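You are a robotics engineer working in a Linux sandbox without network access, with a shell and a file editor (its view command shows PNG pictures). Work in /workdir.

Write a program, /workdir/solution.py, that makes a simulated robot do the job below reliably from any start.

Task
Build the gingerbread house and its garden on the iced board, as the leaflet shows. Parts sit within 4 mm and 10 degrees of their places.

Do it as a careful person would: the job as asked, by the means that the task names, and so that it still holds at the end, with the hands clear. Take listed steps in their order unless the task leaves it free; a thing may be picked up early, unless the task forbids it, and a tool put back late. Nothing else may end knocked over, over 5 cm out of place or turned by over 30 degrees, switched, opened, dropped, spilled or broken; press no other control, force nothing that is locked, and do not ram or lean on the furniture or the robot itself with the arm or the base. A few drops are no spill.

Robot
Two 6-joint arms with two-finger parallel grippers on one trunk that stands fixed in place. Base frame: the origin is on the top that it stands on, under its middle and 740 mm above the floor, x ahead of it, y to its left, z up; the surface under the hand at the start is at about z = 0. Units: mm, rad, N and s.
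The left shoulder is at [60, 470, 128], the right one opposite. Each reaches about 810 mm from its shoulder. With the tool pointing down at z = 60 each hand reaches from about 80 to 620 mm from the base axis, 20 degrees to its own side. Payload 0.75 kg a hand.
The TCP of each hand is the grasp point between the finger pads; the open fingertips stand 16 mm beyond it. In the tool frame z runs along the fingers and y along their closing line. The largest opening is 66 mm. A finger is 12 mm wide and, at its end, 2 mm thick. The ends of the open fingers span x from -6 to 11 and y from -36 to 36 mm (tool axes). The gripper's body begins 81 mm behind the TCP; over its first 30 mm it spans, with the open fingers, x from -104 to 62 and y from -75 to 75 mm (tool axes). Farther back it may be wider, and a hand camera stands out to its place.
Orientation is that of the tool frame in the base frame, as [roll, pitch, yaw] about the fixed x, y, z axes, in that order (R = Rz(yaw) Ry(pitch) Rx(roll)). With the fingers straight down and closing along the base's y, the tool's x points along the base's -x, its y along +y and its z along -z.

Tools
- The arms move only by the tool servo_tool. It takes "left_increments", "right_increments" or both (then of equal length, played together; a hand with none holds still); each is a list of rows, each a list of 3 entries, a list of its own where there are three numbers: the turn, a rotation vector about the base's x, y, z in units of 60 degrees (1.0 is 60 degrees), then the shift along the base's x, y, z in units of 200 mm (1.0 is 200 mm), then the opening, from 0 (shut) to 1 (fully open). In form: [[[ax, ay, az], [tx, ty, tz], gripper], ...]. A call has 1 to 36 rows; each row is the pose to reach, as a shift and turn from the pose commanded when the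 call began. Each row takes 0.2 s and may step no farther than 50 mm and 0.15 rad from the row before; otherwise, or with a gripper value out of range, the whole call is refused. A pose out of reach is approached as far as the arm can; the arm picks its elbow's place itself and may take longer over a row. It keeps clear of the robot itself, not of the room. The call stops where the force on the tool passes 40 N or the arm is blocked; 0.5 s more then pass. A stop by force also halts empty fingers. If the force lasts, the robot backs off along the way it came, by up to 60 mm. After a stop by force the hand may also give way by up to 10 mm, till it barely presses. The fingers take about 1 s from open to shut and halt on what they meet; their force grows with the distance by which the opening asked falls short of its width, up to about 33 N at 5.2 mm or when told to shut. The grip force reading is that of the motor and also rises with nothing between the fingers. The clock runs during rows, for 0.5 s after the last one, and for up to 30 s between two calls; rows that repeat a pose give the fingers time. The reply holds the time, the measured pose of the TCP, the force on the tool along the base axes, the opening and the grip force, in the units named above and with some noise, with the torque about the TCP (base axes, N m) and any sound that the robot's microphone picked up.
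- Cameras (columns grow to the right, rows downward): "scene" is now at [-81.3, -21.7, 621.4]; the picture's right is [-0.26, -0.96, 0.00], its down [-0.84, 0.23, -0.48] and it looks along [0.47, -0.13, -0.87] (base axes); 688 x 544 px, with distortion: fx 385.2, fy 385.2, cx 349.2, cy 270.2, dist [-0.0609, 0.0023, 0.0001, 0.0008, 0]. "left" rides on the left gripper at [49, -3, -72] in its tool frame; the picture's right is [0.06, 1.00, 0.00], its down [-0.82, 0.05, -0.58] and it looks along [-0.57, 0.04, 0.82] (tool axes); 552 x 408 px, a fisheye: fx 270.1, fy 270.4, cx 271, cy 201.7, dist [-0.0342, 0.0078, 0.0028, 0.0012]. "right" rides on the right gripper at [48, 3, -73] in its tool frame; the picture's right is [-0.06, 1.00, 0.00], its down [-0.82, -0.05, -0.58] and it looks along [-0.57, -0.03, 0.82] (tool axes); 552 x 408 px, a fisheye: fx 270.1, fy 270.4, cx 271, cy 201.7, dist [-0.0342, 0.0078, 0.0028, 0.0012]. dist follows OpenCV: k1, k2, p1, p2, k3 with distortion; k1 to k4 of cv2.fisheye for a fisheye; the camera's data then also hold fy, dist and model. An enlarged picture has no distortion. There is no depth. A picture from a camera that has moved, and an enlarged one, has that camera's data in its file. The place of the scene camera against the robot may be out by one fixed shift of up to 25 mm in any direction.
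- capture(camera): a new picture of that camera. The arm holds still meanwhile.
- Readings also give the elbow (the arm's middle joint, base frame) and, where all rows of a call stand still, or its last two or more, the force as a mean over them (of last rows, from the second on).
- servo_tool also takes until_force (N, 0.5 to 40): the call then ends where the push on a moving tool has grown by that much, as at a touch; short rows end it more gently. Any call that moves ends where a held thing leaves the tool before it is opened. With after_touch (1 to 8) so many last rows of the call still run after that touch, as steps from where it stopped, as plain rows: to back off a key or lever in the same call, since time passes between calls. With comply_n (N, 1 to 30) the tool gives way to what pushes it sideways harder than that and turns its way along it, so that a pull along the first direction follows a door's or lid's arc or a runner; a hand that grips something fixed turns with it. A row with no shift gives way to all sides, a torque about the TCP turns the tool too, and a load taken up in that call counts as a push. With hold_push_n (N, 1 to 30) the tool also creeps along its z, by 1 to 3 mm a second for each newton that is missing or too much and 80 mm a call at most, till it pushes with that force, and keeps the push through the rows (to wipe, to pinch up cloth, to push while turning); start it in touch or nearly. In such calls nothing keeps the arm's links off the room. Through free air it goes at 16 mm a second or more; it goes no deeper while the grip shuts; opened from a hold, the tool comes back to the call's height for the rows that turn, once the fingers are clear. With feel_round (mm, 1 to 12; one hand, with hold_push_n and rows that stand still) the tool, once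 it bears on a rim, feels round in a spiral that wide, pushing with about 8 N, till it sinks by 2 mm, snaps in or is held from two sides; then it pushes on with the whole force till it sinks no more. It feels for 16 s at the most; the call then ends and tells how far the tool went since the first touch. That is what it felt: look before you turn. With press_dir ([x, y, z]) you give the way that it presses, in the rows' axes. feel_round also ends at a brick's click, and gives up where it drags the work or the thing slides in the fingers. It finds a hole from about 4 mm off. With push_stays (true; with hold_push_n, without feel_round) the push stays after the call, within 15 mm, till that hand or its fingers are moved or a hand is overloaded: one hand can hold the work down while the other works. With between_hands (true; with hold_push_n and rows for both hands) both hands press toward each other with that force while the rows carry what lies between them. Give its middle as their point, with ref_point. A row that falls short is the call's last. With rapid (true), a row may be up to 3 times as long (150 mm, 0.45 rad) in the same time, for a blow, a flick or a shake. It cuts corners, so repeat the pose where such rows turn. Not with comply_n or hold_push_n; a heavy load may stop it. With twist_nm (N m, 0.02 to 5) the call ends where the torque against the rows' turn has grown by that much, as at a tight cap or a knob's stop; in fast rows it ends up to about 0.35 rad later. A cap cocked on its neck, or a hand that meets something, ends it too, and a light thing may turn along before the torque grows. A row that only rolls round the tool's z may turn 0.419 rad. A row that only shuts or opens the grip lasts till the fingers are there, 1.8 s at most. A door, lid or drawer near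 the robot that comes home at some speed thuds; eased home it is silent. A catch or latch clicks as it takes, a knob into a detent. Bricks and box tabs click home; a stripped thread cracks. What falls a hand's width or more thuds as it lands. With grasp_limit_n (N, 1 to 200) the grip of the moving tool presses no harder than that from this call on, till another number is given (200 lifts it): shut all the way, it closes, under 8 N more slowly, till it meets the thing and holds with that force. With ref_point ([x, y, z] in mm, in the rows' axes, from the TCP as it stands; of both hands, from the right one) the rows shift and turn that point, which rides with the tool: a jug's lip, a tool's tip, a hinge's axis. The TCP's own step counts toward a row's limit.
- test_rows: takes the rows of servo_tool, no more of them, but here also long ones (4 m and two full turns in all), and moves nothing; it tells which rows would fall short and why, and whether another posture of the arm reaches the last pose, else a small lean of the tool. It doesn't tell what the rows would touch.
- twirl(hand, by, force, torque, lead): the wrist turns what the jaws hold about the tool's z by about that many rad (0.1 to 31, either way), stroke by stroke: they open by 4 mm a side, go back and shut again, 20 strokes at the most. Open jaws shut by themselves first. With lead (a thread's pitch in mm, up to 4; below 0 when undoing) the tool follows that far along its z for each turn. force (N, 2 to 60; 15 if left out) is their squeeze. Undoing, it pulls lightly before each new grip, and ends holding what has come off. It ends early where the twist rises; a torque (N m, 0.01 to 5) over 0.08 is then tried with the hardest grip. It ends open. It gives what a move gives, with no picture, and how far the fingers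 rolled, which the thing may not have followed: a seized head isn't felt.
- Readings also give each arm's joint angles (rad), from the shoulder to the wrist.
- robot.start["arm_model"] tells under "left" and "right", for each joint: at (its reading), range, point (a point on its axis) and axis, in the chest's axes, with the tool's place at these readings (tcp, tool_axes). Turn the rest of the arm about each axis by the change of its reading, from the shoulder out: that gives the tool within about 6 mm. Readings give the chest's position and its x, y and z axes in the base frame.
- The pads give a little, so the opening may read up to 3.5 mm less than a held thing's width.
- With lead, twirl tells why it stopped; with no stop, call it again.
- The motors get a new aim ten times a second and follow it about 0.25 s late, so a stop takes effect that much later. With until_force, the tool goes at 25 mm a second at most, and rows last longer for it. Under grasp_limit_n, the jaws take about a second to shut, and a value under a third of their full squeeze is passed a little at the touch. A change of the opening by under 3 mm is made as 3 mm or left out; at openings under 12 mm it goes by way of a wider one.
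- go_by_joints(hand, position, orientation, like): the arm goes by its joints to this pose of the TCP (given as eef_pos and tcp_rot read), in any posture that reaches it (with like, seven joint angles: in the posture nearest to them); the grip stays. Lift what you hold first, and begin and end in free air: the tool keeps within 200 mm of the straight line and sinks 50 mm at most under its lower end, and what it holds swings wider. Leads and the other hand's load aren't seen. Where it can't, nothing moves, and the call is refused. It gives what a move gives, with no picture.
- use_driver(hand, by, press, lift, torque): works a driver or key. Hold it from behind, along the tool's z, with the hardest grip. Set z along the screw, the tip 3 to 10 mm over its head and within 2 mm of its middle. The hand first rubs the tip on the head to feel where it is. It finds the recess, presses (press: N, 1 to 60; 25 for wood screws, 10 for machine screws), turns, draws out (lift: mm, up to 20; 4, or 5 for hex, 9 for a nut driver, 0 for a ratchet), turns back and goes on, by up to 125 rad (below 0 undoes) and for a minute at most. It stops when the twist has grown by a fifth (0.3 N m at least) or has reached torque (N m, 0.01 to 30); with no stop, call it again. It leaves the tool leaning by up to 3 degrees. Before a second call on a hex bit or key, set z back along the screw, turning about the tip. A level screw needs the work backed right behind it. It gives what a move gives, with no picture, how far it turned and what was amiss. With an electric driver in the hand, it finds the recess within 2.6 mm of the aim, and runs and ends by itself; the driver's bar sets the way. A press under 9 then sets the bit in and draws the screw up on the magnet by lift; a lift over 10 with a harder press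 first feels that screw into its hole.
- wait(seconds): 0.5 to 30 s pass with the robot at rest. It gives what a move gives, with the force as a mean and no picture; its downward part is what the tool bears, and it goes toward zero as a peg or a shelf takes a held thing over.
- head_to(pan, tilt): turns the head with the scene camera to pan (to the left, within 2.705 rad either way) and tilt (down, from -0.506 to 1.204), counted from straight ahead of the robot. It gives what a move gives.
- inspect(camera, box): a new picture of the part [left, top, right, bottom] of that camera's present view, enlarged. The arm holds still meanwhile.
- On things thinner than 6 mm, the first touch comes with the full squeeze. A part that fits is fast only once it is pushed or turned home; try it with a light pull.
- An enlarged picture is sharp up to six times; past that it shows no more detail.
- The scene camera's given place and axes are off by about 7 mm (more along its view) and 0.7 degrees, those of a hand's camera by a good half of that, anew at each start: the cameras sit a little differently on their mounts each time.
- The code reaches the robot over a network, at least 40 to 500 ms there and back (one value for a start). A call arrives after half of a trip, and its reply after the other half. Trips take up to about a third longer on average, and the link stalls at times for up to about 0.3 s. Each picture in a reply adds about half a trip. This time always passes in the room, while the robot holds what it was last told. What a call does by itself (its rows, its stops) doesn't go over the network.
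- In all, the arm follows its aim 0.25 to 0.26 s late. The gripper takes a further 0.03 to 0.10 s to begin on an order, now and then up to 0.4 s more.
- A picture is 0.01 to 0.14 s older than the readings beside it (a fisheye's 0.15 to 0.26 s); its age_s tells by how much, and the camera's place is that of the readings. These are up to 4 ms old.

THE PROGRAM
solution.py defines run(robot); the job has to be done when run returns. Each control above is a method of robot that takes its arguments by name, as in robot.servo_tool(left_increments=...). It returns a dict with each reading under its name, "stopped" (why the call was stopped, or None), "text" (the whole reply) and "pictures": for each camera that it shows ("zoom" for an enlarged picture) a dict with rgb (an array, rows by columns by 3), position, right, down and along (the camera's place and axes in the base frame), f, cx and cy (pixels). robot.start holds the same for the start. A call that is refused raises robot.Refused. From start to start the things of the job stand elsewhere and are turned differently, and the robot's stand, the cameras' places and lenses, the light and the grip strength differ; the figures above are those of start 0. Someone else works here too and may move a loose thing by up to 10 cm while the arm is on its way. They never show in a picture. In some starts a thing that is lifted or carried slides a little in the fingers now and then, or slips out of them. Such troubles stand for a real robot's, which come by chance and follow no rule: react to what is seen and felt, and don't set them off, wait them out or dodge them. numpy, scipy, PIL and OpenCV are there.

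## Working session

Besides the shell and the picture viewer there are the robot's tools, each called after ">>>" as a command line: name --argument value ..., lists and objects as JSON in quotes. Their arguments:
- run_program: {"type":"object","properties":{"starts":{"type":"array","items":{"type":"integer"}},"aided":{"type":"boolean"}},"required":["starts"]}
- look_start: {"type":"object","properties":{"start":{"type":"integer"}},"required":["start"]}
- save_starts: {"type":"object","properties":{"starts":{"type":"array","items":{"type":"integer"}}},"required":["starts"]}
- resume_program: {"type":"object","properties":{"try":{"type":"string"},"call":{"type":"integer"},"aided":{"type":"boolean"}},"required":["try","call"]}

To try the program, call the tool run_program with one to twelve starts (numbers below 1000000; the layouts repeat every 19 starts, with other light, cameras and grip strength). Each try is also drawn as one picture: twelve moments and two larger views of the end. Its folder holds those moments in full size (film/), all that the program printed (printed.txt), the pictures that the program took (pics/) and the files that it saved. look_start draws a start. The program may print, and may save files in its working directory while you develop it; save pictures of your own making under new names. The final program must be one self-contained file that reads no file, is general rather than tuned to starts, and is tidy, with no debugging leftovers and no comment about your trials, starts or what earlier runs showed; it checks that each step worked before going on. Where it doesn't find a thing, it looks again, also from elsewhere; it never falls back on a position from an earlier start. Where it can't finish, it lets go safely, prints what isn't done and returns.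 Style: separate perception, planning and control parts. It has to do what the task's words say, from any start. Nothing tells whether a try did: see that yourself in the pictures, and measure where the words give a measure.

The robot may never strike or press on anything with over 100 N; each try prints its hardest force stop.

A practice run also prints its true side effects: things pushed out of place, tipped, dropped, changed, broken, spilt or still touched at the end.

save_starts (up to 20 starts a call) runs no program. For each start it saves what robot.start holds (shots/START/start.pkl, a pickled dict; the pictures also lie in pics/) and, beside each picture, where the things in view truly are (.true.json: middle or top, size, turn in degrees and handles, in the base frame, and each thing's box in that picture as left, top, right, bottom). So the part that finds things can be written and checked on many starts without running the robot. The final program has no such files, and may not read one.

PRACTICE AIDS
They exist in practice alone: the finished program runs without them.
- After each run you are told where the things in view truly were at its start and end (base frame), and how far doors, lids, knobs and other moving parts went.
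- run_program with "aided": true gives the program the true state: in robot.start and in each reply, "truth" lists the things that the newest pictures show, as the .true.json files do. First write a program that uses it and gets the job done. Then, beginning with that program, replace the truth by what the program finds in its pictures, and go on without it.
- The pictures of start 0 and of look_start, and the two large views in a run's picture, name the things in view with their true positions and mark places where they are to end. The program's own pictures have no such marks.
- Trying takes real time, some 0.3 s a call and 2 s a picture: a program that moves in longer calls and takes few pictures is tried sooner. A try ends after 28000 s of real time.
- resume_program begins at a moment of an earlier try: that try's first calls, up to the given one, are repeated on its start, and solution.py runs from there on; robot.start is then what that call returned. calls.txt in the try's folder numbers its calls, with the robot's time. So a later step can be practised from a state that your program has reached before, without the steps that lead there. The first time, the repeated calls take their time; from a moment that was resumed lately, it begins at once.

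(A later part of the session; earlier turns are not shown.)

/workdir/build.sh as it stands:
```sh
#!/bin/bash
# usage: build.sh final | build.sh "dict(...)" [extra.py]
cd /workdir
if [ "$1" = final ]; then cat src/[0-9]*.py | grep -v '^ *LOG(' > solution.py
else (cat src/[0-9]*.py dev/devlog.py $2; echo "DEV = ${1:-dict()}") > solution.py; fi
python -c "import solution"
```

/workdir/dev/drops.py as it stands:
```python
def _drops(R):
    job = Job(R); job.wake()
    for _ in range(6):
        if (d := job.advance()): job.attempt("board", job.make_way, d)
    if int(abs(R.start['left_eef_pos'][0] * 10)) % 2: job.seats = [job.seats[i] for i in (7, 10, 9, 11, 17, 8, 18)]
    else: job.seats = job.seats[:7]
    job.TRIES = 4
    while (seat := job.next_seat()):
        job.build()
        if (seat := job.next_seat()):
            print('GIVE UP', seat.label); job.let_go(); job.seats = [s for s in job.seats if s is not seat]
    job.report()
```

```bash
cd /workdir; cat src/35_search.py src/55_eye.py
```

```text
# ======================================================================================================================
# Perception: searching pictures for things
# ======================================================================================================================

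WORK_AREA = np.array([[-40.0, -690.0], [740.0, 690.0]])
RACK_LOADS = {"house rack": ("wall", "wall", "door gable", "window gable"),
              "garden rack": ("fence", "fence", "man", "tree", "tree")}
BISCUITS = {name for names in RACK_LOADS.values() for name in names}
LOOSE_PARTS = ("roof", "roof", "chimney", "snowman", *("red gumdrop", "yellow gumdrop", "green gumdrop") * 2)


class Thing(Frame):
    """A named shape. It is lost while its pose isn't known.

    showing is how well it last agreed with the scene camera's picture, source is the pose that it was taken from,
    and haunts are the places where it was lost.
    """

    def __init__(self, name, pose=np.eye(4), parent=None, lost=False):
        super().__init__(pose, None, SHAPES[name], parent)
        self.name, self.lost, self.showing, self.source, self.haunts = name, lost, None, None, []

    @property
    def centre(self):
        return apply(self.world, self.shape.centre)

    @property
    def points(self):
        return apply(self.world, self.shape.points)

    def doubt_place(self, shifts, turns):
        """Set the doubt from standard deviations along and about the world's axes, at the thing's centre."""
        carry = carry_twist(shift(*-self.centre) @ self.world)
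        self.doubt = carry @ spread(shifts, turns) @ carry.T

    def doubt_rest(self, size):
        """Set the doubt of a thing at rest whose place is unsure by about this many mm and degrees."""
        upright = self.world[2, 2] > 0.98
        if upright and self.name in BISCUITS:
            self.doubt = spread((size, size, 0.3), (size, 0.3, size))
        elif upright and self.parent is None:
            self.doubt_place((size, size, 0.2), (0.1, 0.1, size))
        else:
            self.doubt_place((size, size, size / 2), size)


def surroundings(points, margin):
    """The corners of a box round the points that is wider by the margin."""
    return box(*zip(points.min(0) - (margin, margin, 0), points.max(0) + (margin, margin, margin / 2)), WHITE)[0]


def is_round(name):
    return name == "snowman" or name.endswith("gumdrop")


def grounded(name, attitude):
    """The pose of a thing in this attitude on the top, with its centre over the origin."""
    shape = SHAPES[name]
    return shift(*-apply(attitude, shape.centre)[:2], -apply(attitude, shape.points)[:, 2].min().round()) @ attitude


def attitudes(name, fallen):
    """The ways in which a thing stands, or comes to rest after a fall, by itself or against something."""
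    lying = turn(x=np.pi / 2)
    if not fallen:
        return [np.eye(4)]
    if name in BISCUITS:
        return [turn(x=lean * DEG) for lean in (0, 20, 55, 90, 120)] + [lying @ turn(z=side * 0.6) for side in SIDES]
    if name == "roof":
        return [np.eye(4), turn(x=0.4), turn(y=0.5), turn(y=1.0)]
    return [np.eye(4), lying] + [turn(y=np.pi / 2), turn(x=np.pi)] * (name == "chimney")


def resting_poses(name, attitude, step):
    """The different poses of a thing in an attitude over the origin, with its yaw in steps."""
    span = 2 * np.pi
    if abs(attitude[2, 2]) > 0.999 and name not in ("board", *RACK_LOADS):
        span = step if is_round(name) else np.pi
    return [turn(z=yaw) @ grounded(name, attitude) for yaw in np.arange(0, span - step / 2, step)]


def pixel_grid(xs, ys):
    return np.stack(np.meshgrid(xs, ys), -1).astype(float)


def widen(mask, pixels):
    disc = cv2.getStructuringElement(cv2.MORPH_ELLIPSE, (2 * pixels + 1,) * 2)
    return cv2.dilate(mask.astype(np.uint8), disc) > 0


def in_work_area(places, margin=0):
    return ((places[..., :2] > WORK_AREA[0] + margin) & (places[..., :2] < WORK_AREA[1] - margin)).all(-1)


def known_colours(view, bodies):
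    """The colour that the known things give to each pixel, worked out on every other one."""
    grid = pixel_grid(*(np.arange(0.5, size + 0.5, 2) for size in view.size))
    colours = first_hits(view, grid.reshape(-1, 2), bodies)[1].reshape(grid.shape[:2])
    return colours.repeat(2, 0).repeat(2, 1)[:view.size[1], :view.size[0]]


def lightness(view):
    """How much brighter each pixel is than the bare top would be there, as a logarithm."""
    grid, light = pixel_grid(*(np.arange(size) for size in view.size)), view.looks[..., 3]
    across, down = np.moveaxis(grid / view.size - 0.5, -1, 0)
    terms = np.stack([np.ones_like(down), across, down, across ** 2, across * down, down ** 2], -1)
    pale = view.likeness(MARBLE) > 0.9
    top = pale & in_work_area(view.on_level(grid, 0), 60)
    top = top if top.mean() > 0.1 else pale | (pale.mean() < 0.1)
    level = np.median(light[top])
    for slack in (0.4, 0.25, 0.15):
        sure = top & (np.abs(light - level) < slack)
        known = terms[sure][::7]
        level = terms @ np.linalg.solve(known.T @ known + np.diag([1e-3] + [5] * 5), known.T @ light[sure][::7])
    return (light - level).astype(np.float32)


def agreement(view, thing, bodies):
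    """How well the view's colours agree, from 0 to 1, where a thing should show; None if too little of it would."""
    pixels = view.project(thing.points)[0]
    pixels = pixel_grid(*np.linspace(pixels.min(0), pixels.max(0), 24).T).reshape(-1, 2)
    depths, colours = first_hits(view, pixels, [thing])
    coloured = (colours != MARBLE) & (colours != WHITE)
    shows = coloured & view.holds(pixels) & (depths <= first_hits(view, pixels, bodies)[0])
    if shows.sum() <= 0.3 * coloured.sum():
        return None
    seen, drawn = pick_up(view.looks, pixels[shows, None])[:, 0, :3], LOOKS[colours[shows]]
    return 2 * (seen * drawn).sum() / (seen ** 2 + drawn ** 2).sum()


Match = namedtuple("Match", "score place pose")


def best_first(matches):
    return sorted(matches, key=lambda match: -match.score)


class Novelty:
    """What a view shows beyond the known things, as looks in which the bare top is zero and white is below it."""

    LOOKS = LOOKS.copy()
    LOOKS[[WHITE, BLUE], 2] = -0.3, -0.17

    def __init__(self, view, bodies):
        self.view, self.bodies, known = view, bodies, known_colours(view, bodies)
        near_known, light = widen(known != MARBLE, 3), lightness(view)
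        self.looks = view.looks[..., :3].copy()
        self.looks[..., 2] -= np.clip(1.3 * light - 0.08, 0, 0.3) * view.likeness(WHITE) * ~near_known
        busy = cv2.morphologyEx(light, cv2.MORPH_GRADIENT, np.ones((5, 5))) > 0.3
        odd = ~widen(~busy, 1) | (np.linalg.norm(self.looks, axis=2) > 0.17)
        self.cluttered = ~widen(~widen(~widen(~(odd & ~near_known), 1), 4), 3)
        for colour in np.unique(known[known != MARBLE]):
            near, look = widen(known == colour, 3), self.LOOKS[colour]
            share = np.clip(self.looks[near] @ look / (look @ look), 0, 1.45)
            misses = np.linalg.norm(self.looks[near] - share[:, None] * look, axis=1)
            self.looks[near] *= (misses > 0.1 + 0.15 * share * np.linalg.norm(look))[:, None]

    def seeds(self, shape, fallen):
        """Places in the work area, not hemmed in by clutter, where the shape's colours gather at about its size.

        A fallen thing that shows against a known one is taken to lie on something low.
        """
        blobs = np.max([np.maximum(1 - np.linalg.norm(self.looks - look, axis=2) / np.linalg.norm(look), 0)
                        for look in self.LOOKS[np.unique(shape.colours[:shape.bulk])]], axis=0)
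        middle = self.view.on_level(self.view.size / 2, 0)
        size = min(0.45 * shape.radius * self.view.f / self.view.project(middle)[1], 50)
        peaks = cv2.GaussianBlur(blobs, (0, 0), 0.7 * size) - 0.7 * cv2.GaussianBlur(blobs, (0, 0), 2 * size)
        rows, columns = np.nonzero((peaks == cv2.dilate(peaks, np.ones((2 * int(size) + 3,) * 2))) & (peaks > 0.02))
        pixels = np.c_[columns, rows][np.argsort(-peaks[rows, columns])]
        floors = 14.0 * fallen * np.isfinite(first_hits(self.view, pixels, self.bodies)[0])
        places = np.c_[self.view.on_level(pixels, floors[:, None] + (8 if fallen else shape.centre[2]))[:, :2], floors]
        angles = np.arange(16) * np.pi / 8
        ring = (shape.radius + 22) * np.c_[np.cos(angles), np.sin(angles), 0 * angles]
        return [place for place in places if in_work_area(place, 30)
                and (shape.radius > 75 or self.is_cluttered(place * (1, 1, 0) + ring).mean() < 0.6)]

    def match(self, group, place, poses):
        """Of the given poses of the group's first thing, shifted to near a place, the best one."""
        view, thing, half, reach = self.view, group[0], 24, 11
        thing.pose, eye = shift(*place) @ poses[0], view.camera.world[:3, 3]
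        points = np.concatenate([body.points for body in group])
        centre = np.r_[place[:2], (place[2] + points[:, 2].max()) / 2]
        middle, depth = view.project(centre)
        cell = 1.2 * np.linalg.norm(points - centre, axis=1).max() * view.f / depth / half
        grid = middle + cell * pixel_grid(*[np.arange(-half - reach, half + reach + 1)] * 2)
        blur = np.hypot(1.2 / cell, 0.8)
        depths = first_hits(view, grid.reshape(-1, 2), self.bodies)[0].reshape(grid.shape[:2])
        low = eye[2] + depths * view.rays(grid)[..., 2] < place[2] + 10
        shows = ((depths > np.linalg.norm(centre - eye)) | low) & view.holds(grid, 0)
        patch = cv2.GaussianBlur(pick_up(self.looks, grid) * shows[..., None], (0, 0), 0.8)
        shows = shows.astype(np.float32).clip(0.3, 1)
        power, pixels = (patch ** 2).sum(2), grid[reach:-reach, reach:-reach].reshape(-1, 2)
        best = Match(0, place, poses[0])
        for pose in poses:
            thing.pose = shift(*place) @ pose
            colours = first_hits(view, pixels, group)[1].reshape(2 * half + 1, -1)
            drawn = cv2.GaussianBlur(self.LOOKS[colours], (0, 0), blur)
            window = widen(colours != MARBLE, 3 + int(blur)).astype(np.float32)
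            shared, seen, sought = (cv2.matchTemplate(image, template, cv2.TM_CCORR) for image, template in
                                    ((patch, drawn), (power, window), (shows, (drawn ** 2).sum(2))))
            scores = 2 * shared / (seen + sought + 1e-3)
            if scores.max() > best.score:
                offset = cell * (np.array(np.unravel_index(scores.argmax(), scores.shape)[::-1]) - reach)
                best = Match(scores.max(), place + view.on_level(middle + offset, centre[2]) - centre, pose)
        return best

    def candidates(self, group, fallen):
        """Likely places of the group's first thing, the best first."""
        name, shape, places = group[0].name, group[0].shape, []
        poses = [resting_poses(name, attitude, 20 * DEG) for attitude in attitudes(name, fallen)]
        seeds = self.seeds(shape, fallen)[:max(600 // sum(map(len, poses)), 20) if shape.radius < 40 else 8]
        for match in best_first(self.match(group, place, some) for place in seeds for some in poses):
            if match.score > 0.5 and all(np.linalg.norm(match.place - other) > shape.radius / 2 for other in places):
                places.append(match.place)
        return places

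    def close_match(self, group, place, attitude):
        rough = self.match(group, place, resting_poses(group[0].name, attitude, 15 * DEG))
        return self.match(group, rough.place, [turn(z=yaw * DEG) @ rough.pose for yaw in range(-9, 10, 3)])

    def is_cluttered(self, points):
        columns, rows = np.clip(self.view.project(points)[0].round(), 0, self.view.size - 1).astype(int).T
        return self.cluttered[rows, columns]

    def clutter(self, places):
        """For places on the top, the greatest height that something unknown standing there could have."""
        heights, rising = np.zeros(len(places), np.float32), np.arange(len(places))
        for height in np.arange(0, 400, 5):
            rising = rising[self.is_cluttered(np.c_[places[rising], np.full(len(rising), height)])]
            heights[rising] = height + 5
        return heights


def verdict(fit, things, view=None):
    """True if the fit found the things' outlines, False if it didn't, and None if too little of them should show."""
    met, sought = np.sum([fit.support(thing, view) for thing in things], axis=0)
    return None if sought < 20 else bool(met > 0.42 * sought)


class Scene:
    """The things of the job and where they are. The world's axes are the robot's, as the scene camera gives them."""

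    def __init__(self):
        self.board = Thing("board", lost=True)
        self.things, self.grippers = [self.board], []
        floor, pitch = rack_layout()
        for name, load in RACK_LOADS.items():
            rack = Thing(name, lost=True)
            self.things += [rack] + [Thing(part, shift(0, (index - (len(load) - 1) / 2) * pitch, floor), rack, True)
                                     for index, part in enumerate(load)]
        self.things += [Thing(name, lost=True) for name in LOOSE_PARTS]

    @property
    def known(self):
        return [thing for thing in self.things if not thing.lost]

    @property
    def bodies(self):
        return self.known + self.grippers

    def group(self, thing):
        """The thing and all that stands on it."""
        return [thing] + [other for other in self.things if other is not thing and other.rides_on(thing)]

    def members(self, thing):
        return [member for member in self.group(thing) if not member.lost]

    def suspect(self, place, radius):
        """Have the biscuits on the board near a place looked at closely in the next review."""
        for thing in self.members(self.board):
            if thing.name in BISCUITS and np.linalg.norm(thing.centre - place) < thing.shape.radius + radius:
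                thing.showing = np.inf

    def lose(self, thing):
        thing.attach(None)
        thing.haunts.insert(0, thing.centre * (1, 1, 0))
        for member in self.group(thing):
            member.lost, member.showing = True, None

    def confirm(self, eye, thing):
        """Look closely at a known thing and correct its pose. It is lost if it should show there and doesn't."""
        targets, slotted = self.members(thing), thing.name in BISCUITS and thing.parent is not None
        view = eye.view(surroundings(np.concatenate([target.points for target in targets]), 15 + 15 * slotted))
        thing.doubt_rest(0.7 if thing.parent is self.board else 2.5)
        fit = Fit([thing], [(view, targets)], self.bodies)
        if slotted:
            fit.seek(thing.world @ shift(z=2) @ turn(z=np.pi / 2), (3, 9, 0, 0, 7, 0), (0, -19, 19))
        else:
            fit.seek(shift(*thing.centre), (9, 9, 0, 0, 0, 10))
        seen = verdict(fit, targets)
        LOG("confirm", thing.name, seen, fit.departure() / np.repeat([1, DEG], 3), fit=fit)
        if not seen:
            fit.undo()
        if seen is False and (thing.parent is not self.board or (agreement(view, thing, self.bodies) or 1) < 0.7):
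            self.lose(thing)

    def examine(self, eye, thing, place, fallen):
        """Look closely at a place. If the lost thing is there, it is found."""
        group, bodies = self.group(thing), self.bodies
        thing.pose, reach = shift(*place), thing.shape.radius + 20
        top = max(member.points[:, 2].max() for member in group)
        view = eye.view(box(*(middle + np.multiply(SIDES, reach) for middle in place[:2]), (0, top), WHITE)[0])
        novelty, loose, fits = Novelty(view, bodies), fallen or not eye.settled, []
        matches = best_first(novelty.close_match(group, place, attitude) for attitude in attitudes(thing.name, fallen))
        for (score, place, pose), quarter in itertools.product(matches[:4], range(4 if thing is self.board else 1)):
            thing.pose = shift(*place) @ pose @ turn(z=quarter * np.pi / 2)
            thing.doubt_place((8, 8, 15 if loose else 0.2), 8 if loose else (0.1, 0.1, 8))
            fit = Fit([thing], [(view, group)], bodies + group).scan(shift(*thing.centre), (12, 12, 0, 0, 0, 6))
            fit.refine((24, 16) * fallen + (12, 8, 5, 3))
            met, sought = np.sum([fit.support(member) for member in group], axis=0)
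            fits.append((met / max(sought, 1), score, thing.pose, verdict(fit, group), fit))
        share, score, thing.pose, seen, fit = max(fits, key=lambda entry: entry[0] + entry[1])
        LOG("examine", thing.name, place.round(), round(score, 2), round(share, 2), fit=fit)
        if seen and share > 0.6 and score + share > 1.5:
            for member in group:
                member.lost = False
        return not thing.lost

    def search(self, eye, things, fallen=False, view=None):
        """Look for those of the things that are lost in a camera's whole view. No biscuit stands by itself."""
        view = view or eye.view()
        for name in dict.fromkeys(thing.name for thing in things):
            lost = [thing for thing in things if thing.name == name and thing.lost]
            if lost and (fallen or name not in BISCUITS):
                for place in Novelty(view, self.bodies).candidates(self.group(lost[0]), fallen)[:len(lost) + 3]:
                    if lost and self.examine(eye, lost[0], place, fallen):
                        lost.pop(0)

    def review(self, eye, view):
        """Check that the known things are still where they were, and search for those that are lost."""
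        for thing in self.known:
            held = thing.parent is not None and thing.parent not in self.things
            share = None if thing.lost or held else agreement(view, thing, self.bodies)
            if share is not None and share < (0.65 if thing.showing is None else thing.showing - 0.05):
                LOG("agreement", thing.name, share, thing.showing)
                self.confirm(eye, thing)
            thing.showing = share
        self.search(eye, [thing for thing in self.things if thing.parent is None], view=view)

    def level(self, eye):
        """Correct the scene camera's pose so that the board, as that camera found it, lies flat on the top."""
        flat = shift(*self.board.pose[:2, 3]) @ turn(z=yaw_of(self.board.pose))
        eye.frame.pose, self.board.pose = flat @ inverse(self.board.pose) @ eye.frame.pose, flat
        eye.settled = True


# ======================================================================================================================
# Control: cameras
# ======================================================================================================================

def camera_pose(picture):
    pose = shift(*picture["position"])
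    pose[:3, :3] = Rotation.from_matrix(np.c_[picture["right"], picture["down"], picture["along"]]).as_matrix()
    return pose


class Eye:
    """One of the robot's cameras. It is settled once its pose has been corrected from its own pictures."""

    def __init__(self, robot, name, mount=None):
        self.robot, self.name, self.mount, self.settled = robot, name, mount, False
        picture = robot.capture(camera=name)["pictures"][name]
        self.frame = Frame(camera_pose(picture))
        self.frame.attach(mount)
        self.cast, self.size = colour_cast(picture["rgb"]), np.array(picture["rgb"].shape[1::-1])
        self.matrix = np.array([[picture["f"], 0, picture["cx"]], [0, picture["fy"], picture["cy"]], [0, 0, 1]])
        self.lens = cv2.fisheye if picture["model"] == "fisheye" else cv2
        self.distortion = np.array(picture["dist"], float)

    def view(self, points=None):
        """A new picture without distortion, enlarged on the given points of the world or else of all in view."""
        low, high = np.zeros(2), self.size
        if points is not None:
            local = apply(inverse(self.frame.world), points)
            local[:, 2] = np.maximum(local[:, 2], 0.7 * np.linalg.norm(local[:, :2], axis=1))
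            pixels = self.lens.projectPoints(local[None], np.zeros(3), np.zeros(3), self.matrix, self.distortion)[0]
            low, high = (np.clip(ends, 0, self.size) for ends in (pixels.min((0, 1)), pixels.max((0, 1))))
            half = np.maximum((high - low) / 2, self.size / 12)
            middle = np.clip((high + low) / 2, half, self.size - half)
            low, high = middle - half, middle + half
        reply = self.robot.inspect(camera=self.name, box=[int(value) for value in (*low, *high)])
        return View(reply["pictures"]["zoom"], self.frame, self.cast, self.mount)
```

```bash
cd /workdir; cat src/40_planning.py
```

```text
# ======================================================================================================================
# Planning: where the parts belong, how they can be held, and how the arms get there
# ======================================================================================================================

Seat = namedtuple("Seat", "label name pose aside")
Grasps = namedtuple("Grasps", "poses widths lifts costs")
Plan = namedtuple("Plan", "cost arm grasp goal kind taker taking", defaults=[None] * 6)

PAD = np.array([3.0, 0.0, 13.0])
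FULL_OPENING, FINGER_GAP = 66.0, 4.7


def leaflet_seats():
    """The parts' places on the board in the leaflet's order. aside leads clear of a taller neighbour on the way in."""
    layout = board_layout()
    top, house = layout["top"], layout["house"]
    sides = {"left": -1, "right": 1}
    slope, eave, ridge = 40.1 * DEG, (64.2, 0, 50.6), 101.0

    def seat(label, name, x, y, pose=np.eye(4), aside=0.0):
        return Seat(f"{label} {name}".strip(), name, shift(x, y, top) @ pose, np.array([0, aside, 0]))

    def pair(name, x, y, pose=np.eye(4), aside=0.0):
        return [seat(label, name, side * x, y, turn(z=(1 - side) * np.pi / 2) @ pose, aside)
                for label, side in sides.items()]

    x, y, pitch = layout["path"]
    return [seat("", "window gable", 0, house + layout["gable"], aside=5),
            *pair("wall", layout["wall"], house - 1.5, turn(z=np.pi / 2), -3.5),
            seat("", "door gable", 0, house - layout["gable"], aside=-8),
            *pair("roof", 0, house, shift(*eave) @ turn(y=slope) @ shift(x=-41)),
            seat("", "chimney", 0, house, shift(z=ridge)),
            *pair("tree", *layout["tree"]),
            seat("", "snowman", *layout["snowman"]), seat("", "man", *layout["man"]),
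            *(place for row, colour in enumerate(("red", "yellow", "green"))
              for place in pair(f"{colour} gumdrop", x, y - row * pitch)),
            *pair("fence", *layout["fence"])]


def symmetries(name):
    count = 24 if is_round(name) else 2
    return np.array([turn(z=2 * np.pi * index / count) for index in range(count)])


def is_low(name):
    return name == "fence" or name.endswith("gumdrop")


def squeeze(name):
    """A grip that holds a part without harm: sweets dent, and a roof is held by its sweet."""
    return 11 if name in BISCUITS or name == "chimney" else 6


def way_out(pose):
    """The direction in which the fingers come to a part in this pose and leave it."""
    return pose[:3, 2] if pose[2, 2] > 0.7 else UP


def gripper_cloud():
    """Points on the gripper, the side to which each moves as it opens, and the clearance that each needs."""
    sections = np.array([(16, -1.8, 8.1, 0, 1.7), (-45, -24.1, 20.1, 6.1, 28.6), (-81, -30, 30, 6.1, 30)])
    points = []
    for z in (16, 12, 7, 1, -6, -14, -23, -33, -45, -57, -69):
        left, right, inner, outer = (np.interp(-z, -sections[:, 0], sizes) for sizes in sections[:, 1:].T)
        corners = [(left, inner), (right, inner), (left, outer), ((left + right) / 2, outer), (right, outer)]
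        points += [(x, side * y, z, side) for x, y in corners for side in SIDES]
    for sizes in hand_boxes():
        steps = [np.linspace(low, high, int((high - low) / spacing) + 2) for (low, high), spacing in zip(sizes, (22, 22, 60))]
        points += [(*point, 0) for point in itertools.product(*steps)
                   if point[2] == sizes[2][1] or (point[0] in sizes[0] and point[1] in sizes[1])]
    points = np.array(points, np.float32)
    return points[:, :3], points[:, 3:] * np.float32([0, 0.5, 0]), np.minimum(2 + 0.05 * (16 - points[:, 2]), 10)


CLOUD, CLOUD_SIDES, CLOUD_NEEDS = gripper_cloud()


def gripper_points(tools, openings):
    tools = tools.astype(np.float32)
    points = CLOUD + CLOUD_SIDES * np.float32(openings)[..., None, None]
    return points @ np.swapaxes(tools[..., :3, :3], -1, -2) + tools[..., None, :3, 3]


def pinch_spots(name):
    """Where a part can be pinched: a frame whose y is the closing line, the width there, and a cost."""
    gable = [(0, 82), (18, 68), (38, 52)]
    faces = {"wall": [(0, 33), (0, 44), (22, 45)], "tree": [(0, 56), (0, 40), (6, 39), (11, 20)], "window gable": gable,
             "man": [(0, 53), (0, 37), (15, 41)], "fence": [(0, 16.5), (8, 23), (24, 23)], "door gable": gable}
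    across = turn(z=np.pi / 2)
    spots = [(shift(x, 0, z), THICKNESS, 0.015 * abs(x) + 0.1 * rank)
             for rank, spot in enumerate(faces.get(name, [])) for x, z in {spot, (-spot[0], spot[1])}]
    if name == "fence":
        spots += [(shift(z=21) @ across, 57.0, 1.2)]
    if name == "chimney":
        spots += [(shift(z=28), 23.8, 0), (shift(z=28) @ across, 33.6, 0.1)]
    height, width = {"roof": (12, 18), "snowman": (14, 25)}.get(name, (9, 17.8))
    return spots or [(shift(z=height) @ turn(z=yaw), width, 0) for yaw in np.arange(12) * np.pi / 12]


def edge_spots(name):
    """Where a biscuit that lies flat can be taken by two edges: a frame whose y is the closing line, and the width."""
    spots = {"wall": [(0, 29.8, 90, 59.6), (18, 29.8, 90, 59.6)], "fence": [(0, 10, 0, 57.8), (8, 18.4, 90, 36.9)],
             "tree": [(0, 34.3, 0, 39.4), (0, 6.5, 0, 24)], "man": [(0, 41, 0, 49), (0, 57, 0, 23)],
             "door gable": [(0, 77, 90, 53.5), (31.5, 24, 0, 36.8)], "window gable": [(64.5, 46.7, 90, 15.5)]}
    return [(shift(x, 0, z) @ turn(y=angle * DEG) @ turn(z=np.pi / 2), width)
            for offset, z, angle, width in spots.get(name, []) for x in {offset, -offset}]


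def tools_at(spot, tilts):
    return [spot @ turn(y=tilt * DEG) @ TOOL_DOWN @ turn(z=flip) @ shift(*-PAD) for tilt in tilts for flip in (0, np.pi)]


def pinches(name):
    """The grasps of a part that stands, with the fingertips clear of the icing at its foot."""
    tilts = range(-60, 61, 12) if is_round(name) or name == "roof" else range(-120, 121, 10)
    lifts = np.arange(30, 150, 5)
    for spot, width, cost in pinch_spots(name):
        for pose in tools_at(spot, tilts):
            if name not in BISCUITS:
                lowest = 8.0 if name == "roof" else 6.2
                pose = shift(z=max(lowest - gripper_points(pose, width)[:10, 2].min(), 0)) @ pose
            shut = gripper_points(pose, 0)[:80] + lifts[:, None, None] * UP
            is_clear = SHAPES[name].clearance(shut.reshape(-1, 3)).reshape(len(lifts), -1).min(1) > 5
            yield pose, width, lifts[is_clear.argmax()], cost


def edge_grips(name):
    """The grasps of a biscuit that lies flat, with the fingertips just clear of what it lies on."""
    for spot, width in edge_spots(name):
        for pose in tools_at(spot, (-110, -90, -70, 70, 90, 110)):
            way = np.sign(pose[1, 2])
            yield shift(y=way * (1.9 - (way * gripper_points(pose, width)[:10, 1]).max())) @ pose, width, 30, 3


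@functools.cache
def grasps_of(name):
    """The tool's poses in a part's axes at which the open gripper is clear of the part."""
    found = [(pose, width, *rest) for pose, width, *rest in (*pinches(name), *edge_grips(name))
             if (SHAPES[name].clearance(gripper_points(pose, width + 2 * FINGER_GAP)) > 0.5 * CLOUD_NEEDS).all()]
    return Grasps(*map(np.array, zip(*found)))


def board_handles(forward):
    """Poses from which the fingertips push the board, and how far they go before they touch it.

    To go forward they stand open inside the last gable's icing, and to go back they stand behind the far edge.
    """
    if forward:
        (y, z), opening, lead = (72, board_layout()["top"] + 3), 50, 5
        ways = itertools.product([0], range(-40, 11, 5), [0], (-90, 90))
    else:
        (y, z), opening, lead = (134, 5), 4, -14
        ways = itertools.product((-18, 0, 18), range(-30, -4, 5), range(-30, 31, 10), range(0, 360, 15))
    poses, costs = zip(*((shift(x, y, z) @ turn(pitch * DEG, roll * DEG) @ turn(z=yaw * DEG) @ TOOL_DOWN
                          @ shift(-3, 0, -16), abs(x) / 20) for x, pitch, roll, yaw in ways))
    same = np.ones(len(poses))
    return Grasps(np.array(poses), (opening - 2 * FINGER_GAP) * same, 30 * same, np.array(costs)), lead


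@functools.cache
def skin(name):
    """Points all over a part, some 8 mm apart."""
    shape = SHAPES[name]
    axes = [np.linspace(low, high, int((high - low) / 8) + 2) for low, high in zip(shape.low, shape.high)]
    points = np.stack(np.meshgrid(*axes), -1).reshape(-1, 3)
    return points[shape.clearance(points) < 4]


def some(grasps, chosen):
    return Grasps(*(values[chosen] for values in grasps))


def cheapest(grasps, most=None):
    """The possible ones of the grasps, by rising cost."""
    return some(grasps, np.argsort(grasps.costs)[:np.isfinite(grasps.costs).sum()][:most])


class Heights:
    """The height of what stands at each cell of the work area, and the greatest heights within growing radii."""

    CELL, RADII, FAR = 1.5, np.array([1, 2, 3, 4, 6, 8, 11, 14]), 21.0
    SIZE = (np.ptp(WORK_AREA, axis=0) / CELL).astype(int)
    PLACES = WORK_AREA[0] + CELL * (np.moveaxis(np.indices(SIZE), 0, -1) + 0.5)

    def __init__(self, clutter, bodies):
        top = clutter.copy()
        for body in bodies:
            low, high = self.cells(body.points.min(0)), self.cells(body.points.max(0)) + 1
            window = slice(low[0], high[0]), slice(low[1], high[1])
            eye = np.r_[body.centre[:2], 1e5]
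            rays = unit(np.c_[self.PLACES[window].reshape(-1, 2) - eye[:2], np.full(top[window].size, -eye[2])])
            depths = body.shape.cast(apply(inverse(body.world), eye), rays @ body.world[:3, :3], False)[0]
            top[window] = np.maximum(top[window], (eye[2] + depths * rays[:, 2]).reshape(top[window].shape))
        discs = (cv2.getStructuringElement(cv2.MORPH_ELLIPSE, (2 * radius + 1,) * 2) for radius in self.RADII)
        self.levels = np.stack([cv2.dilate(top, disc) for disc in discs], -1)
        self.gaps = np.float32([-np.inf, *self.CELL * self.RADII[:-1]])

    @classmethod
    def of_clutter(cls, novelty, columns):
        """The heights of unknown things. Whatever seems very tall is a leaflet, which leans back from its foot."""
        heights = novelty.clutter(cls.PLACES.reshape(-1, 2)).reshape(cls.SIZE)
        for column in columns:
            heights[np.linalg.norm(cls.PLACES - column.centre[:2], axis=2) < column.shape.high[0] + 25] = 0
        tall = ~widen(~widen(heights > 200, 14), 14)
        heights[widen(tall, 14) & (heights > 15)] = 15
        return np.where(tall, 45 + 2.1 * cls.CELL * tall.cumsum(0), heights).astype(np.float32)

    def cells(self, points):
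        return np.clip((points[..., :2] - WORK_AREA[0]) / self.CELL, 0, self.SIZE - 1).astype(int)

    def is_bare(self, points, level):
        """Whether nothing stands within the radius of that level of the points."""
        cells = self.cells(points)
        return self.levels[cells[..., 0], cells[..., 1], level] < 1

    def clearance(self, points):
        cells = self.cells(points)
        above = points[..., 2:] - self.levels[cells[..., 0], cells[..., 1]]
        return np.minimum(np.maximum(above, self.gaps).min(-1), self.FAR)


class Planner:
    """Chooses grasps, goals and paths among the things of one height map. A cost of inf means that it can't be done."""

    DETOUR, CROSSING = 2.0, 20.0

    def __init__(self, heights, arms):
        self.heights, self.arms = heights, arms

    def clearances(self, arm, joints, openings, cargo=np.zeros((0, 3))):
        """The clearances of the gripper's points, and the least of those of the forearm and of what is carried."""
        _, elbow, wrist, tool = arm.linkage.links(joints + arm.model.bend(joints))
        tool = arm.model.foot @ tool
        forearm = apply(arm.model.foot, np.linspace(wrist, elbow, 12, axis=-2)[..., :9, :]) - 32 * UP
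        cargo = cargo @ np.swapaxes(tool[..., :3, :3], -1, -2) + tool[..., None, :3, 3]
        return (self.heights.clearance(gripper_points(tool, openings)),
                self.heights.clearance(np.concatenate([forearm, cargo], -2)).min(-1))

    def leeway(self, arm, joints, openings):
        """The clearance of gripper and forearm as a multiple of what they need, up to 2."""
        hand, forearm = self.clearances(arm, joints, openings)
        return np.minimum(np.minimum((hand / CLOUD_NEEDS).min(-1), forearm / 10), 2)

    def route(self, arm, start, goal, opening, cargo):
        """The legs of a way between two sets of joint angles: up, across and down. None if there is no such way."""
        def clearance(joints):
            hand, rest = self.clearances(arm, joints, opening, cargo)
            return np.minimum(hand.min(-1), rest)

        ends = []
        for end in (start, goal):
            column = arm.linkage.raised(end, np.arange(0.0, 261, 20))
            leeway = self.leeway(arm, column, opening)
            ends.append(column[np.cumprod(leeway >= 0.7 * min(leeway[0], 1), dtype=bool)])
        best, needed = (8, None), self.CROSSING
        for up, down in sorted(itertools.product(*(range(len(column)) for column in ends)), key=sum):
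            steps = int(np.abs(ends[0][up] - ends[1][down]).max() / 0.025) + 2
            across = np.linspace(ends[0][up], ends[1][down], steps)
            if clearance(across[::4]).min() > best[0] and (least := clearance(across).min()) > best[0]:
                best = least, [ends[0][:up + 1], across[-1:], ends[1][down::-1]]
            if best[0] >= needed:
                break
        return best[1]

    def costs(self, arm, poses, grasps):
        """For each pose of a part and each grasp, the cost of holding it there and of coming and going."""
        tools = poses[:, None] @ grasps.poses
        lifted = tools.copy()
        lifted[..., :3, 3] += np.array([way_out(pose) for pose in poses])[:, None] * grasps.lifts[:, None]
        joints, lifted = arm.model.joints(tools), arm.model.joints(lifted)
        room = np.minimum(arm.linkage.room(joints), arm.linkage.room(lifted))
        tilts = np.arccos(np.clip(-tools[..., 2, 2], -1, 1))
        costs = np.full(room.shape, np.inf)
        reached = np.argwhere((room > 0.02) & (tilts < 80 * DEG) & (np.abs(joints - lifted).max(-1) < 0.6))
        for first in range(0, len(reached), 1000):
            chosen = tuple(reached[first:first + 1000].T)
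            leeway = self.leeway(arm, joints[chosen], grasps.widths[chosen[1]] + 2 * FINGER_GAP)
            costs[chosen] = np.where(leeway > 0.7, (2 - leeway) ** 2, np.inf)
        return costs + 0.5 * tilts ** 2 + np.maximum(1 - room / 0.15, 0) ** 2 + arm.aversion(joints)

    def vantage(self, arm, target, tilts=(0.2, 0.6)):
        """The joint angles from which the hand's camera sees the target and the arm's model has the most to learn."""
        sight, tools = inverse(arm.tool.world) @ arm.eye.frame.world, []
        for tilt, heading, yaw, distance in itertools.product(tilts, range(6), np.arange(12) / 2, (270, 340)):
            attitude = turn(z=heading) @ turn(y=tilt) @ turn(z=yaw) @ TOOL_DOWN @ turn(*to_twist(sight)[3:])
            tools.append(shift(*target) @ attitude @ shift(z=-distance) @ inverse(sight))
        tools, best = np.array(tools), (-np.inf, None)
        joints = arm.model.joints(tools[tools[:, 2, 3] > (150 if arm.model.sightings else 195)])
        joints = joints[arm.linkage.room(joints) > 0.12]
        for posture in joints[self.leeway(arm, joints, FULL_OPENING) >= 2]:
            gain = np.linalg.slogdet(arm.model.doubt(posture))[1] if arm.model.sightings else 0
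            best = max(best, (gain - 0.4 * np.abs(posture - arm.joints).max(), posture), key=lambda entry: entry[0])
        return best[1]

    def display(self, arm, eye):
        """The joint angles with which the cargo is shown to a camera, as nearly as can be along the closing line."""
        poses = self.meeting_poses(arm.cargo.name)
        tools = poses @ inverse(arm.cargo.pose)
        sight = np.einsum("ni,nij->nj", unit(tools[:, :3, 3] - eye.frame.world[:3, 3]), tools[:, :3, :3])
        costs = self.costs(arm, poses, arm.held)[:, 0] + 3 * (np.maximum(sight[:, 2], 0.5) - np.abs(sight[:, 1]))
        return arm.model.joints(tools[costs.argmin()]) if np.isfinite(costs.min()) else arm.home

    def holds(self, part):
        """For each arm, the grasps with the cost of taking the part by them where it lies."""
        grasps = grasps_of(part.name)
        return {arm: grasps._replace(costs=grasps.costs + self.costs(arm, part.world[None], grasps)[0])
                for arm in self.arms}

    def direct(self, holds, goals, kind):
        """The cheapest way to carry a part straight to one of the goals."""
        best = Plan(np.inf)
        for arm, grasps in holds.items():
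            grasps = cheapest(grasps)
            totals = grasps.costs + self.costs(arm, goals, grasps)
            if totals.min(initial=np.inf) < best.cost:
                pose, grasp = np.unravel_index(totals.argmin(), totals.shape)
                best = Plan(totals.min(), arm, some(grasps, grasp), goals[pose], kind)
        return best

    def plan(self, name, holds, goal):
        """The cheapest way to the goal: straight there, or by way of the top or the other hand, twice if need be."""
        goals, grasps = goal @ symmetries(name), grasps_of(name)
        best = self.direct(holds, goals, "seat")
        if best.cost < self.DETOUR + 0.5:
            return best
        takings = {arm: grasps._replace(costs=grasps.costs + self.costs(arm, goals[:2], grasps).min(0))
                   for arm in self.arms}
        best = min(best, *self.detours(name, holds, takings), key=lambda plan: plan.cost)
        if best.arm or name not in BISCUITS:
            return best
        for arm, last in zip(self.arms[::-1], [cheapest(options, 30) for options in takings.values()]):
            onward = (crowding(last, grasps).T + last.costs).min(1, initial=np.inf)
            takings[arm] = grasps._replace(costs=grasps.costs + onward + self.DETOUR)
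        return min(self.detours(name, holds, takings), key=lambda plan: plan.cost)

    def detours(self, name, holds, takings):
        """For each pair of arms, the cheapest change of grasp: in the air for a biscuit, and else on the top."""
        in_air = name in BISCUITS
        poses, plans = self.meeting_poses(name) if in_air else self.free_poses(name), [Plan(np.inf)]
        for arm, taker in itertools.product(holds, takings):
            first, second = cheapest(holds[arm], 100), cheapest(takings[taker], 100)
            if len(poses) and len(first.poses) and len(second.poses) and not (in_air and arm is taker):
                totals = ((first.costs + self.costs(arm, poses, first))[:, :, None] + self.DETOUR
                          + (second.costs + self.costs(taker, poses, second))[:, None])
                totals += crowding(first, second) if in_air else 0
                pose, grasp, taking = np.unravel_index(totals.argmin(), totals.shape)
                plans.append(Plan(totals.min(), arm, some(first, grasp), poses[pose], "hand" if in_air else "top",
                                  taker, some(second, taking)))
        return plans

    @staticmethod
    def meeting_poses(name):
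        return np.array([shift(x, y, 220) @ turn(z=yaw) @ turn(x=lean) @ shift(*-SHAPES[name].centre)
                         for x, y in ((300, 0), (370, 0)) for yaw in np.arange(12) * np.pi / 6
                         for lean in (0, -0.8, 0.8)])

    def free_poses(self, name, attitude=np.eye(4)):
        """Poses in which a part would rest well clear of other things, between the arms."""
        places = pixel_grid(np.arange(110, 520, 30), np.arange(-390, 391, 30)).reshape(-1, 2)
        disc = pixel_grid(*[np.linspace(-1, 1, 9)] * 2).reshape(-1, 2)
        disc = (SHAPES[name].radius - 3) * disc[np.linalg.norm(disc, axis=1) <= 1]
        places = places[self.heights.is_bare(places[:, None] + disc, -2).all(1)]
        places = places[np.argsort(np.linalg.norm((places - (240, 0)) * (0.6, 1), axis=1))[:24]]
        return np.array([shift(*place) @ turn(z=yaw) @ grounded(name, attitude)
                         for place in places for yaw in np.arange(12) * np.pi / 6]).reshape(-1, 4, 4)


def crowding(grasps, takings):
    """For each pair of grasps on one part, the cost of the two grippers' nearness."""
    costs = np.zeros((len(grasps.poses), len(takings.poses)))
    points = gripper_points(takings.poses, takings.widths + 2 * FINGER_GAP)
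    for row, (pose, width) in enumerate(zip(grasps.poses, grasps.widths)):
        local = apply(inverse(pose), points).reshape(-1, 3)
        gaps = [SHAPES["hand"].clearance(local)] + [
            SHAPES[f"finger {side}"].clearance(local - (0, side * width / 2, 0)) for side in SIDES]
        leeway = (np.min(gaps, axis=0).reshape(points.shape[:2]) / (CLOUD_NEEDS + 3)).min(1)
        costs[row] = np.where(leeway > 1, np.maximum(2 - leeway, 0) ** 2, np.inf)
    return costs
```

```bash
cd /workdir; cat src/60_control.py dev/devlog.py; ./build.sh "dict(run=_drops,drop=lambda n:0.75,steps=15)" dev/drops.py
```

```text
# ======================================================================================================================
# Control: arms
# ======================================================================================================================

ARM_SIDES = {"left": 1, "right": -1}
BRISK, STEADY, SLOW, GENTLE = 42.0, 32.0, 9.0, 3.0


class Setback(Exception):
    """A step didn't work. The job then takes stock and tries again."""


class Friction:
    """How far each joint rests from its command: a band that is set by the joint's load and tuned from the readings."""

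    MIDDLES = np.array([[0, 3.0, 7.2, 0.3, -0.5, 0], [0, 29.0, 0, 9.0, 6.0, 0]]) / 1000
    HALF_WIDTHS = np.array([[2.7, 8.8, 7.9, 2.3, 3.7, 3.6], [0, 16.0, 0, 0, 0, 0]]) / 1000

    def __init__(self, linkage):
        self.linkage, self.tuning = linkage, np.zeros(6)

    def lag(self, joints, ways):
        """Reading minus command after a move in these directions; a way of 0 gives the middle of the band."""
        loads = self.linkage.loads(joints)
        middle = self.MIDDLES[0] + self.MIDDLES[1] * loads + self.tuning
        return middle - ways * (self.HALF_WIDTHS[0] + self.HALF_WIDTHS[1] * np.abs(loads))

    def learn(self, ways, errors):
        self.tuning += 0.12 * np.abs(ways) * np.clip(errors, -0.01, 0.01)


class Arm:
    """One arm. Its tool frame follows the readings through the arm's model and a correction from the latest look."""

    READING_WEIGHT = np.linalg.inv(spread(0.12, 0.05))
    JOINT_WEIGHT = np.eye(6) / 0.00055 ** 2

    def __init__(self, robot, side):
        self.robot, self.side, self.sign = robot, side, ARM_SIDES[side]
        self.model = ArmModel((60, 470 * self.sign, 128))
        self.linkage, self.friction = self.model.linkage, Friction(self.model.linkage)
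        self.home = self.linkage.joints(shift(290, 480 * self.sign, 270) @ TOOL_DOWN)
        self.tool, self.correction = Frame(np.eye(4)), np.eye(4)
        self.hand = Thing("hand", parent=self.tool)
        self.fingers = [Thing(f"finger {side}", parent=self.tool) for side in SIDES]
        self.opening, self.mishaps, self.displays = FULL_OPENING, [], 0
        self.eye = self.cargo = self.grasp = None
        self.read(robot.start)
        self.anchor()

    @property
    def held(self):
        """The grasp in which the cargo now is, as a set of one."""
        return Grasps(*(np.array([value]) for value in (inverse(self.cargo.pose), *self.grasp[1:])))

    def read(self, reply):
        pose = shift(*reply[f"{self.side}_eef_pos"])
        pose[:3, :3] = Rotation.from_euler("xyz", reply[f"{self.side}_tcp_rot"]).as_matrix()
        joints = np.delete(reply[f"{self.side}_joint angles"], 2) * np.where([1, 0, 0, 1, 0, 1], -self.sign, 1)
        slopes = self.linkage.jacobian(joints)
        pull = slopes.T @ self.READING_WEIGHT @ between(self.linkage.tool(joints), pose)
        self.joints = joints + np.linalg.solve(self.JOINT_WEIGHT + slopes.T @ self.READING_WEIGHT @ slopes, pull)
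        self.width = reply[f"{self.side}_grip_width"]
        self.correct(self.correction)
        for side, finger in zip(SIDES, self.fingers):
            finger.pose = shift(y=side * self.width / 2)

    def correct(self, correction):
        self.correction, self.tool.pose = correction, self.model.tool(self.joints) @ correction

    def trust_look(self):
        """Keep the tool's pose that a fit has given, for the moves near by."""
        self.correct(inverse(self.model.tool(self.joints)) @ self.tool.pose)

    def joints_for(self, tool):
        return self.model.joints(tool @ inverse(self.correction))

    def aversion(self, joints):
        """The cost of postures near those in which something went wrong."""
        return sum(1.5 * np.exp(-((joints - mishap) ** 2).sum(-1) / 0.25 ** 2) for mishap in self.mishaps)

    def anchor(self):
        """Command the pose in which the arm rests, so that the command is known."""
        self.command = self.joints - self.friction.lag(self.joints, np.zeros(6))
        pose = self.linkage.tool(self.command)
        with contextlib.suppress(self.robot.Refused):
            self.read(self.robot.go_by_joints(hand=self.side, position=pose[:3, 3].tolist(),
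                                              orientation=Rotation.from_matrix(pose[:3, :3]).as_euler("xyz").tolist()))

    def send(self, commands, **options):
        start = self.linkage.tool(self.command)
        rows = [[(to_twist(pose @ inverse(start))[3:] / (60 * DEG)).tolist(),
                 ((pose - start)[:3, 3] / 200).tolist(), self.opening / FULL_OPENING]
                for pose in self.linkage.tool(np.array(commands))]
        try:
            reply = self.robot.servo_tool(**{f"{self.side}_increments": rows}, **options)
        except self.robot.Refused as refusal:
            raise Setback(f"a move of the {self.side} arm was refused") from refusal
        self.command = commands[-1]
        self.read(reply)
        if reply["stopped"] or "out of reach" in reply["text"]:
            self.robot.wait(seconds=1.5)
            self.mishaps.append(self.joints)
            self.anchor()
            raise Setback(f"the {self.side} arm was stopped: {reply['stopped'] or 'out of reach'}")

    def steps(self, corners, pace):
        """Joint angles after the first corner and through the others, at most pace mm apart."""
        path = []
        for start, end in zip(corners, corners[1:]):
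            poses = self.linkage.tool(np.linspace(start, end, 13))
            moves = np.linalg.norm([between(*pair).reshape(2, 3) for pair in zip(poses, poses[1:])], axis=2).max(0)
            path += list(np.linspace(start, end, int(12 * max(moves * (1, 340)) / pace) + 2)[1:])
        return path

    def follow(self, legs, pace, touching=False):
        """Go through legs of joint angles, with a pause after each. The commands lead the joints by their friction."""
        path = [self.joints]
        for leg in legs:
            path += self.steps([path[-1], *leg], pace) + [leg[-1]]
        resting, ways, commands = self.joints, np.zeros(6), [self.command]
        for joints in path[1:-1]:
            moving = np.abs(joints - resting) > 0.0009
            ways = np.where(moving, np.sign(joints - resting), ways)
            slack = moving * (resting - self.friction.lag(resting, ways) - commands[-1])
            if np.abs(slack).max() > 0.008:
                commands.append(commands[-1] + 0.8 * slack)
            resting = np.where(moving, joints, resting)
            commands.append(np.where(ways, resting - self.friction.lag(joints, ways), commands[-1]))
        commands = self.steps(commands, 48)
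        for first in range(0, len(commands), 36):
            self.send(commands[first:first + 36])
        LOG("move", self.side, path[0], commands[0], path[-1], ways, self.command, self.joints, touching)
        if not touching:
            self.friction.learn(ways, self.joints - resting)

    def glide(self, tools, pace, touching=False):
        """Go in straight lines through these poses of the tool, as far as the joints' limits allow."""
        legs = []
        for start, end in zip([self.tool.pose, *tools], tools):
            count = int(np.linalg.norm((end - start)[:3, 3]) / pace) + 2
            legs.append(self.joints_for(np.array([blend(start, end, share) for share in np.linspace(0, 1, count)[1:]])))
        low, high = np.minimum(self.linkage.low, self.joints), np.maximum(self.linkage.high, self.joints)
        self.follow([np.clip(leg, low, high) for leg in legs], 1.5 * pace, touching)

    def miss(self, tool, frame):
        """The twist by which a frame that rides on the tool is off where it would be with the tool at this pose."""
        return between(tool @ frame, self.tool.pose @ frame)

    def settle(self, tool, frame, slack):
        """Correct the tool's pose until the frame is within the slack of its place along each of its axes."""
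        for _ in range(2):
            if (np.abs(self.miss(tool, frame)[:3]) > slack).any():
                self.glide([tool], GENTLE)
        LOG("settle", self.side, self.miss(tool, frame) / np.repeat([1, DEG], 3))

    def rest(self):
        """Come to rest, as a hand camera's picture is older than the readings."""
        self.read(self.robot.wait(seconds=0.5))

    def open(self, opening):
        self.opening = min(opening, FULL_OPENING)
        self.send([self.command])

    def shut(self, force):
        self.opening = 0
        self.send([self.command], grasp_limit_n=force)


import time as _time, pickle as _pickle, os as _os, traceback as _tb
np.set_printoptions(suppress=True, linewidth=220, precision=1)
_S = dict(n=0, t0=_time.time(), robot=None, steps=0)
def _fmt(a):
    if isinstance(a, (float, np.floating)): return '%.2f' % a
    return str(a)
def _w(line):
    with open('log.txt', 'a') as f: f.write(line + '\n')
def _draw(fit, view):
    im = np.ascontiguousarray(view.rgb[:, :, ::-1].astype(np.uint8))
    for o, found, w in fit.matches:
        if o.view is view:
            px = view.project(apply(o.body.world, o.points))[0]; e = misfit(o, found, [])[0] - fit.swellings.get(o[:2], 0)
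            for p, ee, ww in zip(px, e, w):
                c = (0, 255, 0) if ww > 0 and abs(ee) < max(1.5, 0.6 * view.f / view.project(o.body.centre)[1]) else (0, 160, 255) if ww > 0 else (255, 0, 255)
                cv2.circle(im, (int(p[0] * 8), int(p[1] * 8)), 8, c, -1, cv2.LINE_AA, 3)
    return cv2.resize(im, (int(im.shape[1] * 544 / im.shape[0]), 544))
def _true(part):
    T = _S['robot'].truth; job = _S.get('job')
    b = [t for t in T if 'board' in t['name']]; c = [t for t in T if t['name'].endswith(part.name) or part.name + ' ' in t['name']]
    if b and job: _S['off'] = np.r_[np.array(b[0]['centre'])[:2] - job.scene.board.centre[:2], 0]
    if not c or 'off' not in _S: return ''
    t = min(c, key=lambda t: np.linalg.norm(np.array(t['centre']) - part.centre - _S['off']))
    e = (part.centre + _S['off'] - t['centre']) @ part.world[:3, :3]
    return ' ERR %s tilt %.0f/%s' % (e.round(1), np.degrees(np.arccos(min(part.world[2, 2], 1))), t['tilt'])
def LOG(tag, *a, fit=None, arm=None, job=None, part=None):
    R = _S['robot']
    if tag == 'move':
        with open('moves.pkl', 'ab') as f: _pickle.dump((R.n, *a), f)
        return
    if tag == 'shot':
        _os.makedirs('shots', exist_ok=True)
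        with open('shots/%03d.pkl' % (_S['n'] + 1), 'wb') as f: _P(f).dump((*a, R.truth))
        return
    line = '%4d c%d %s ' % (_time.time() - _S['t0'], R.n, tag) + ' '.join(map(_fmt, a))
    if arm is not None: line += ' corr ' + str(between(arm.model.tool(arm.joints), arm.tool.pose) / np.repeat([1, DEG], 3))
    if fit is not None:
        _S['n'] += 1
        line += ' #%d ' % _S['n'] + ' | '.join(' '.join('%d/%d' % fit.support(t, v) for t in ts[:4]) for v, ts in fit.sights)
        _os.makedirs('fits', exist_ok=True)
        cv2.imwrite('fits/%03d.jpg' % _S['n'], np.hstack([_draw(fit, v) for v, _ in fit.sights]), [1, 85])
    if part is not None and R.truth: line += _true(part)
    if job is not None:
        _S['job'] = job
        _S['steps'] += 1
        _os.makedirs('state', exist_ok=True)
        with open('state/%d.pkl' % R.n, 'wb') as f: _P(f).dump(job)
        if _S['steps'] > DEV.get('steps', 999): _w(line); raise _Done
    _w(line)
class _Done(Exception): pass
class _P(_pickle.Pickler):
    def persistent_id(s, o):
        if o is _S['robot']: return 'robot'
        if isinstance(o, Shape): return next(k for k, v in SHAPES.items() if v is o)
        if isinstance(o, type) and globals().get(o.__name__) is o: return 'class ' + o.__name__
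        if o is cv2: return 'cv2'
        if o is cv2.fisheye: return 'fisheye'
    def reducer_override(s, o):
        if isinstance(o, View): return View, (dict(f=o.f, cx=o.middle[0], cy=o.middle[1], rgb=o.rgb.astype(np.uint8)), o.camera, o.cast, o.mount)
        if isinstance(o, np.ndarray) and o.shape == tuple(Heights.SIZE) and o.dtype == np.float32: return np.asarray, (o.astype(np.int16), np.dtype('float32'))
        return NotImplemented
_vi = View.__init__
def _vi2(s, p, c, cast, m=None): _vi(s, p, c, cast, m); s.cast = cast
View.__init__ = _vi2
class _U(_pickle.Unpickler):
    def persistent_load(s, k):
        if k.startswith('class '): return globals()[k[6:]]
        return {'robot': _S['robot'], 'cv2': cv2, 'fisheye': cv2.fisheye}.get(k) or SHAPES[k]
class _Robot:
    def __init__(s, r): s.r = r; s.n = DEV.get('call', 0); s.start = r.start; s.Refused = r.Refused; s.spent = 0; s.truth = {}
    def drop(s, k):
        key = next(key for key in k if key.endswith('increments')); rows = k[key]; job = _S.get('job')
        arm = job and next(a for a in job.arms if key.startswith(a.side))
        if not (arm and arm.cargo and arm.opening == 0 and len(rows) > 2): return None
        rng = _S.setdefault('rng', np.random.default_rng(int(abs(s.start['left_eef_pos'][0] * 1000 + s.start['right_eef_pos'][1] * 77)) + s.n))
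        fate = _S.setdefault('fate', {}); part = arm.cargo
        if id(part) not in fate: fate[id(part)] = int(rng.integers(2, 30)) if rng.random() < DEV['drop'](part.name) else 1e9
        at = fate[id(part)]; fate[id(part)] -= len(rows)
        if at >= len(rows): return None
        fate[id(part)] = 1e9; wide = min((arm.width + 14) / 66, 1)
        rows = rows[:at] + [[r[0], r[1], wide] for r in (rows[at:] + rows[-1:] * 2)[:2]]
        s.r.servo_tool(**{key: rows}); r = s.r.servo_tool(**{key: [[[0, 0, 0], [0, 0, 0], wide]] * 2 + [[[0, 0, 0], [0, 0, 0], 0]]}); s.n += 2
        _w('     c%d DROP %s at %s' % (s.n, part.name, r[arm.side + '_eef_pos']))
        return dict(r, stopped='dropped for a test')
    def __getattr__(s, name):
        def call(**k):
            t = _time.time()
            if name == 'servo_tool' and DEV.get('drop') and (r := s.drop(k)): return r
            try: r = getattr(s.r, name)(**k)
            finally: s.n += 1; s.spent += _time.time() - t
            extra = [l for l in r['text'].split('\n') if not l.startswith(('left', 'right', 'time_s', 'chest', 'head pan')) and name in ('servo_tool', 'go_by_joints') and l.strip()]
            if r.get('stopped') or extra: _w('     c%d !! %s %s' % (s.n, r.get('stopped'), ' / '.join(extra)[:300]))
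            if 'truth' in r:
                s.truth = r['truth']
                with open('truth.pkl', 'ab') as f: _pickle.dump((s.n, r['truth']), f)
            return r
        return call
_run, _print = run, print
def print(*a): _w('     PRINT ' + ' '.join(map(str, a))); _print(*a)
def run(robot):
    R = _S['robot'] = _Robot(robot)
    try:
        if 'resume' in DEV:
            job = _U(open('/workdir/runs/%s/state/%d.pkl' % (DEV['resume'], DEV['call']), 'rb')).load()
            DEV.get('then', lambda job: print(job.build()))(job)
        else: DEV.get('run', _run)(R)
    except _Done: pass
    except Exception: _w(_tb.format_exc()); raise
    finally: print('real %.0f s, robot calls %.0f s, cpu %.0f s' % (_time.time() - _S['t0'], R.spent, _time.process_time()))
```

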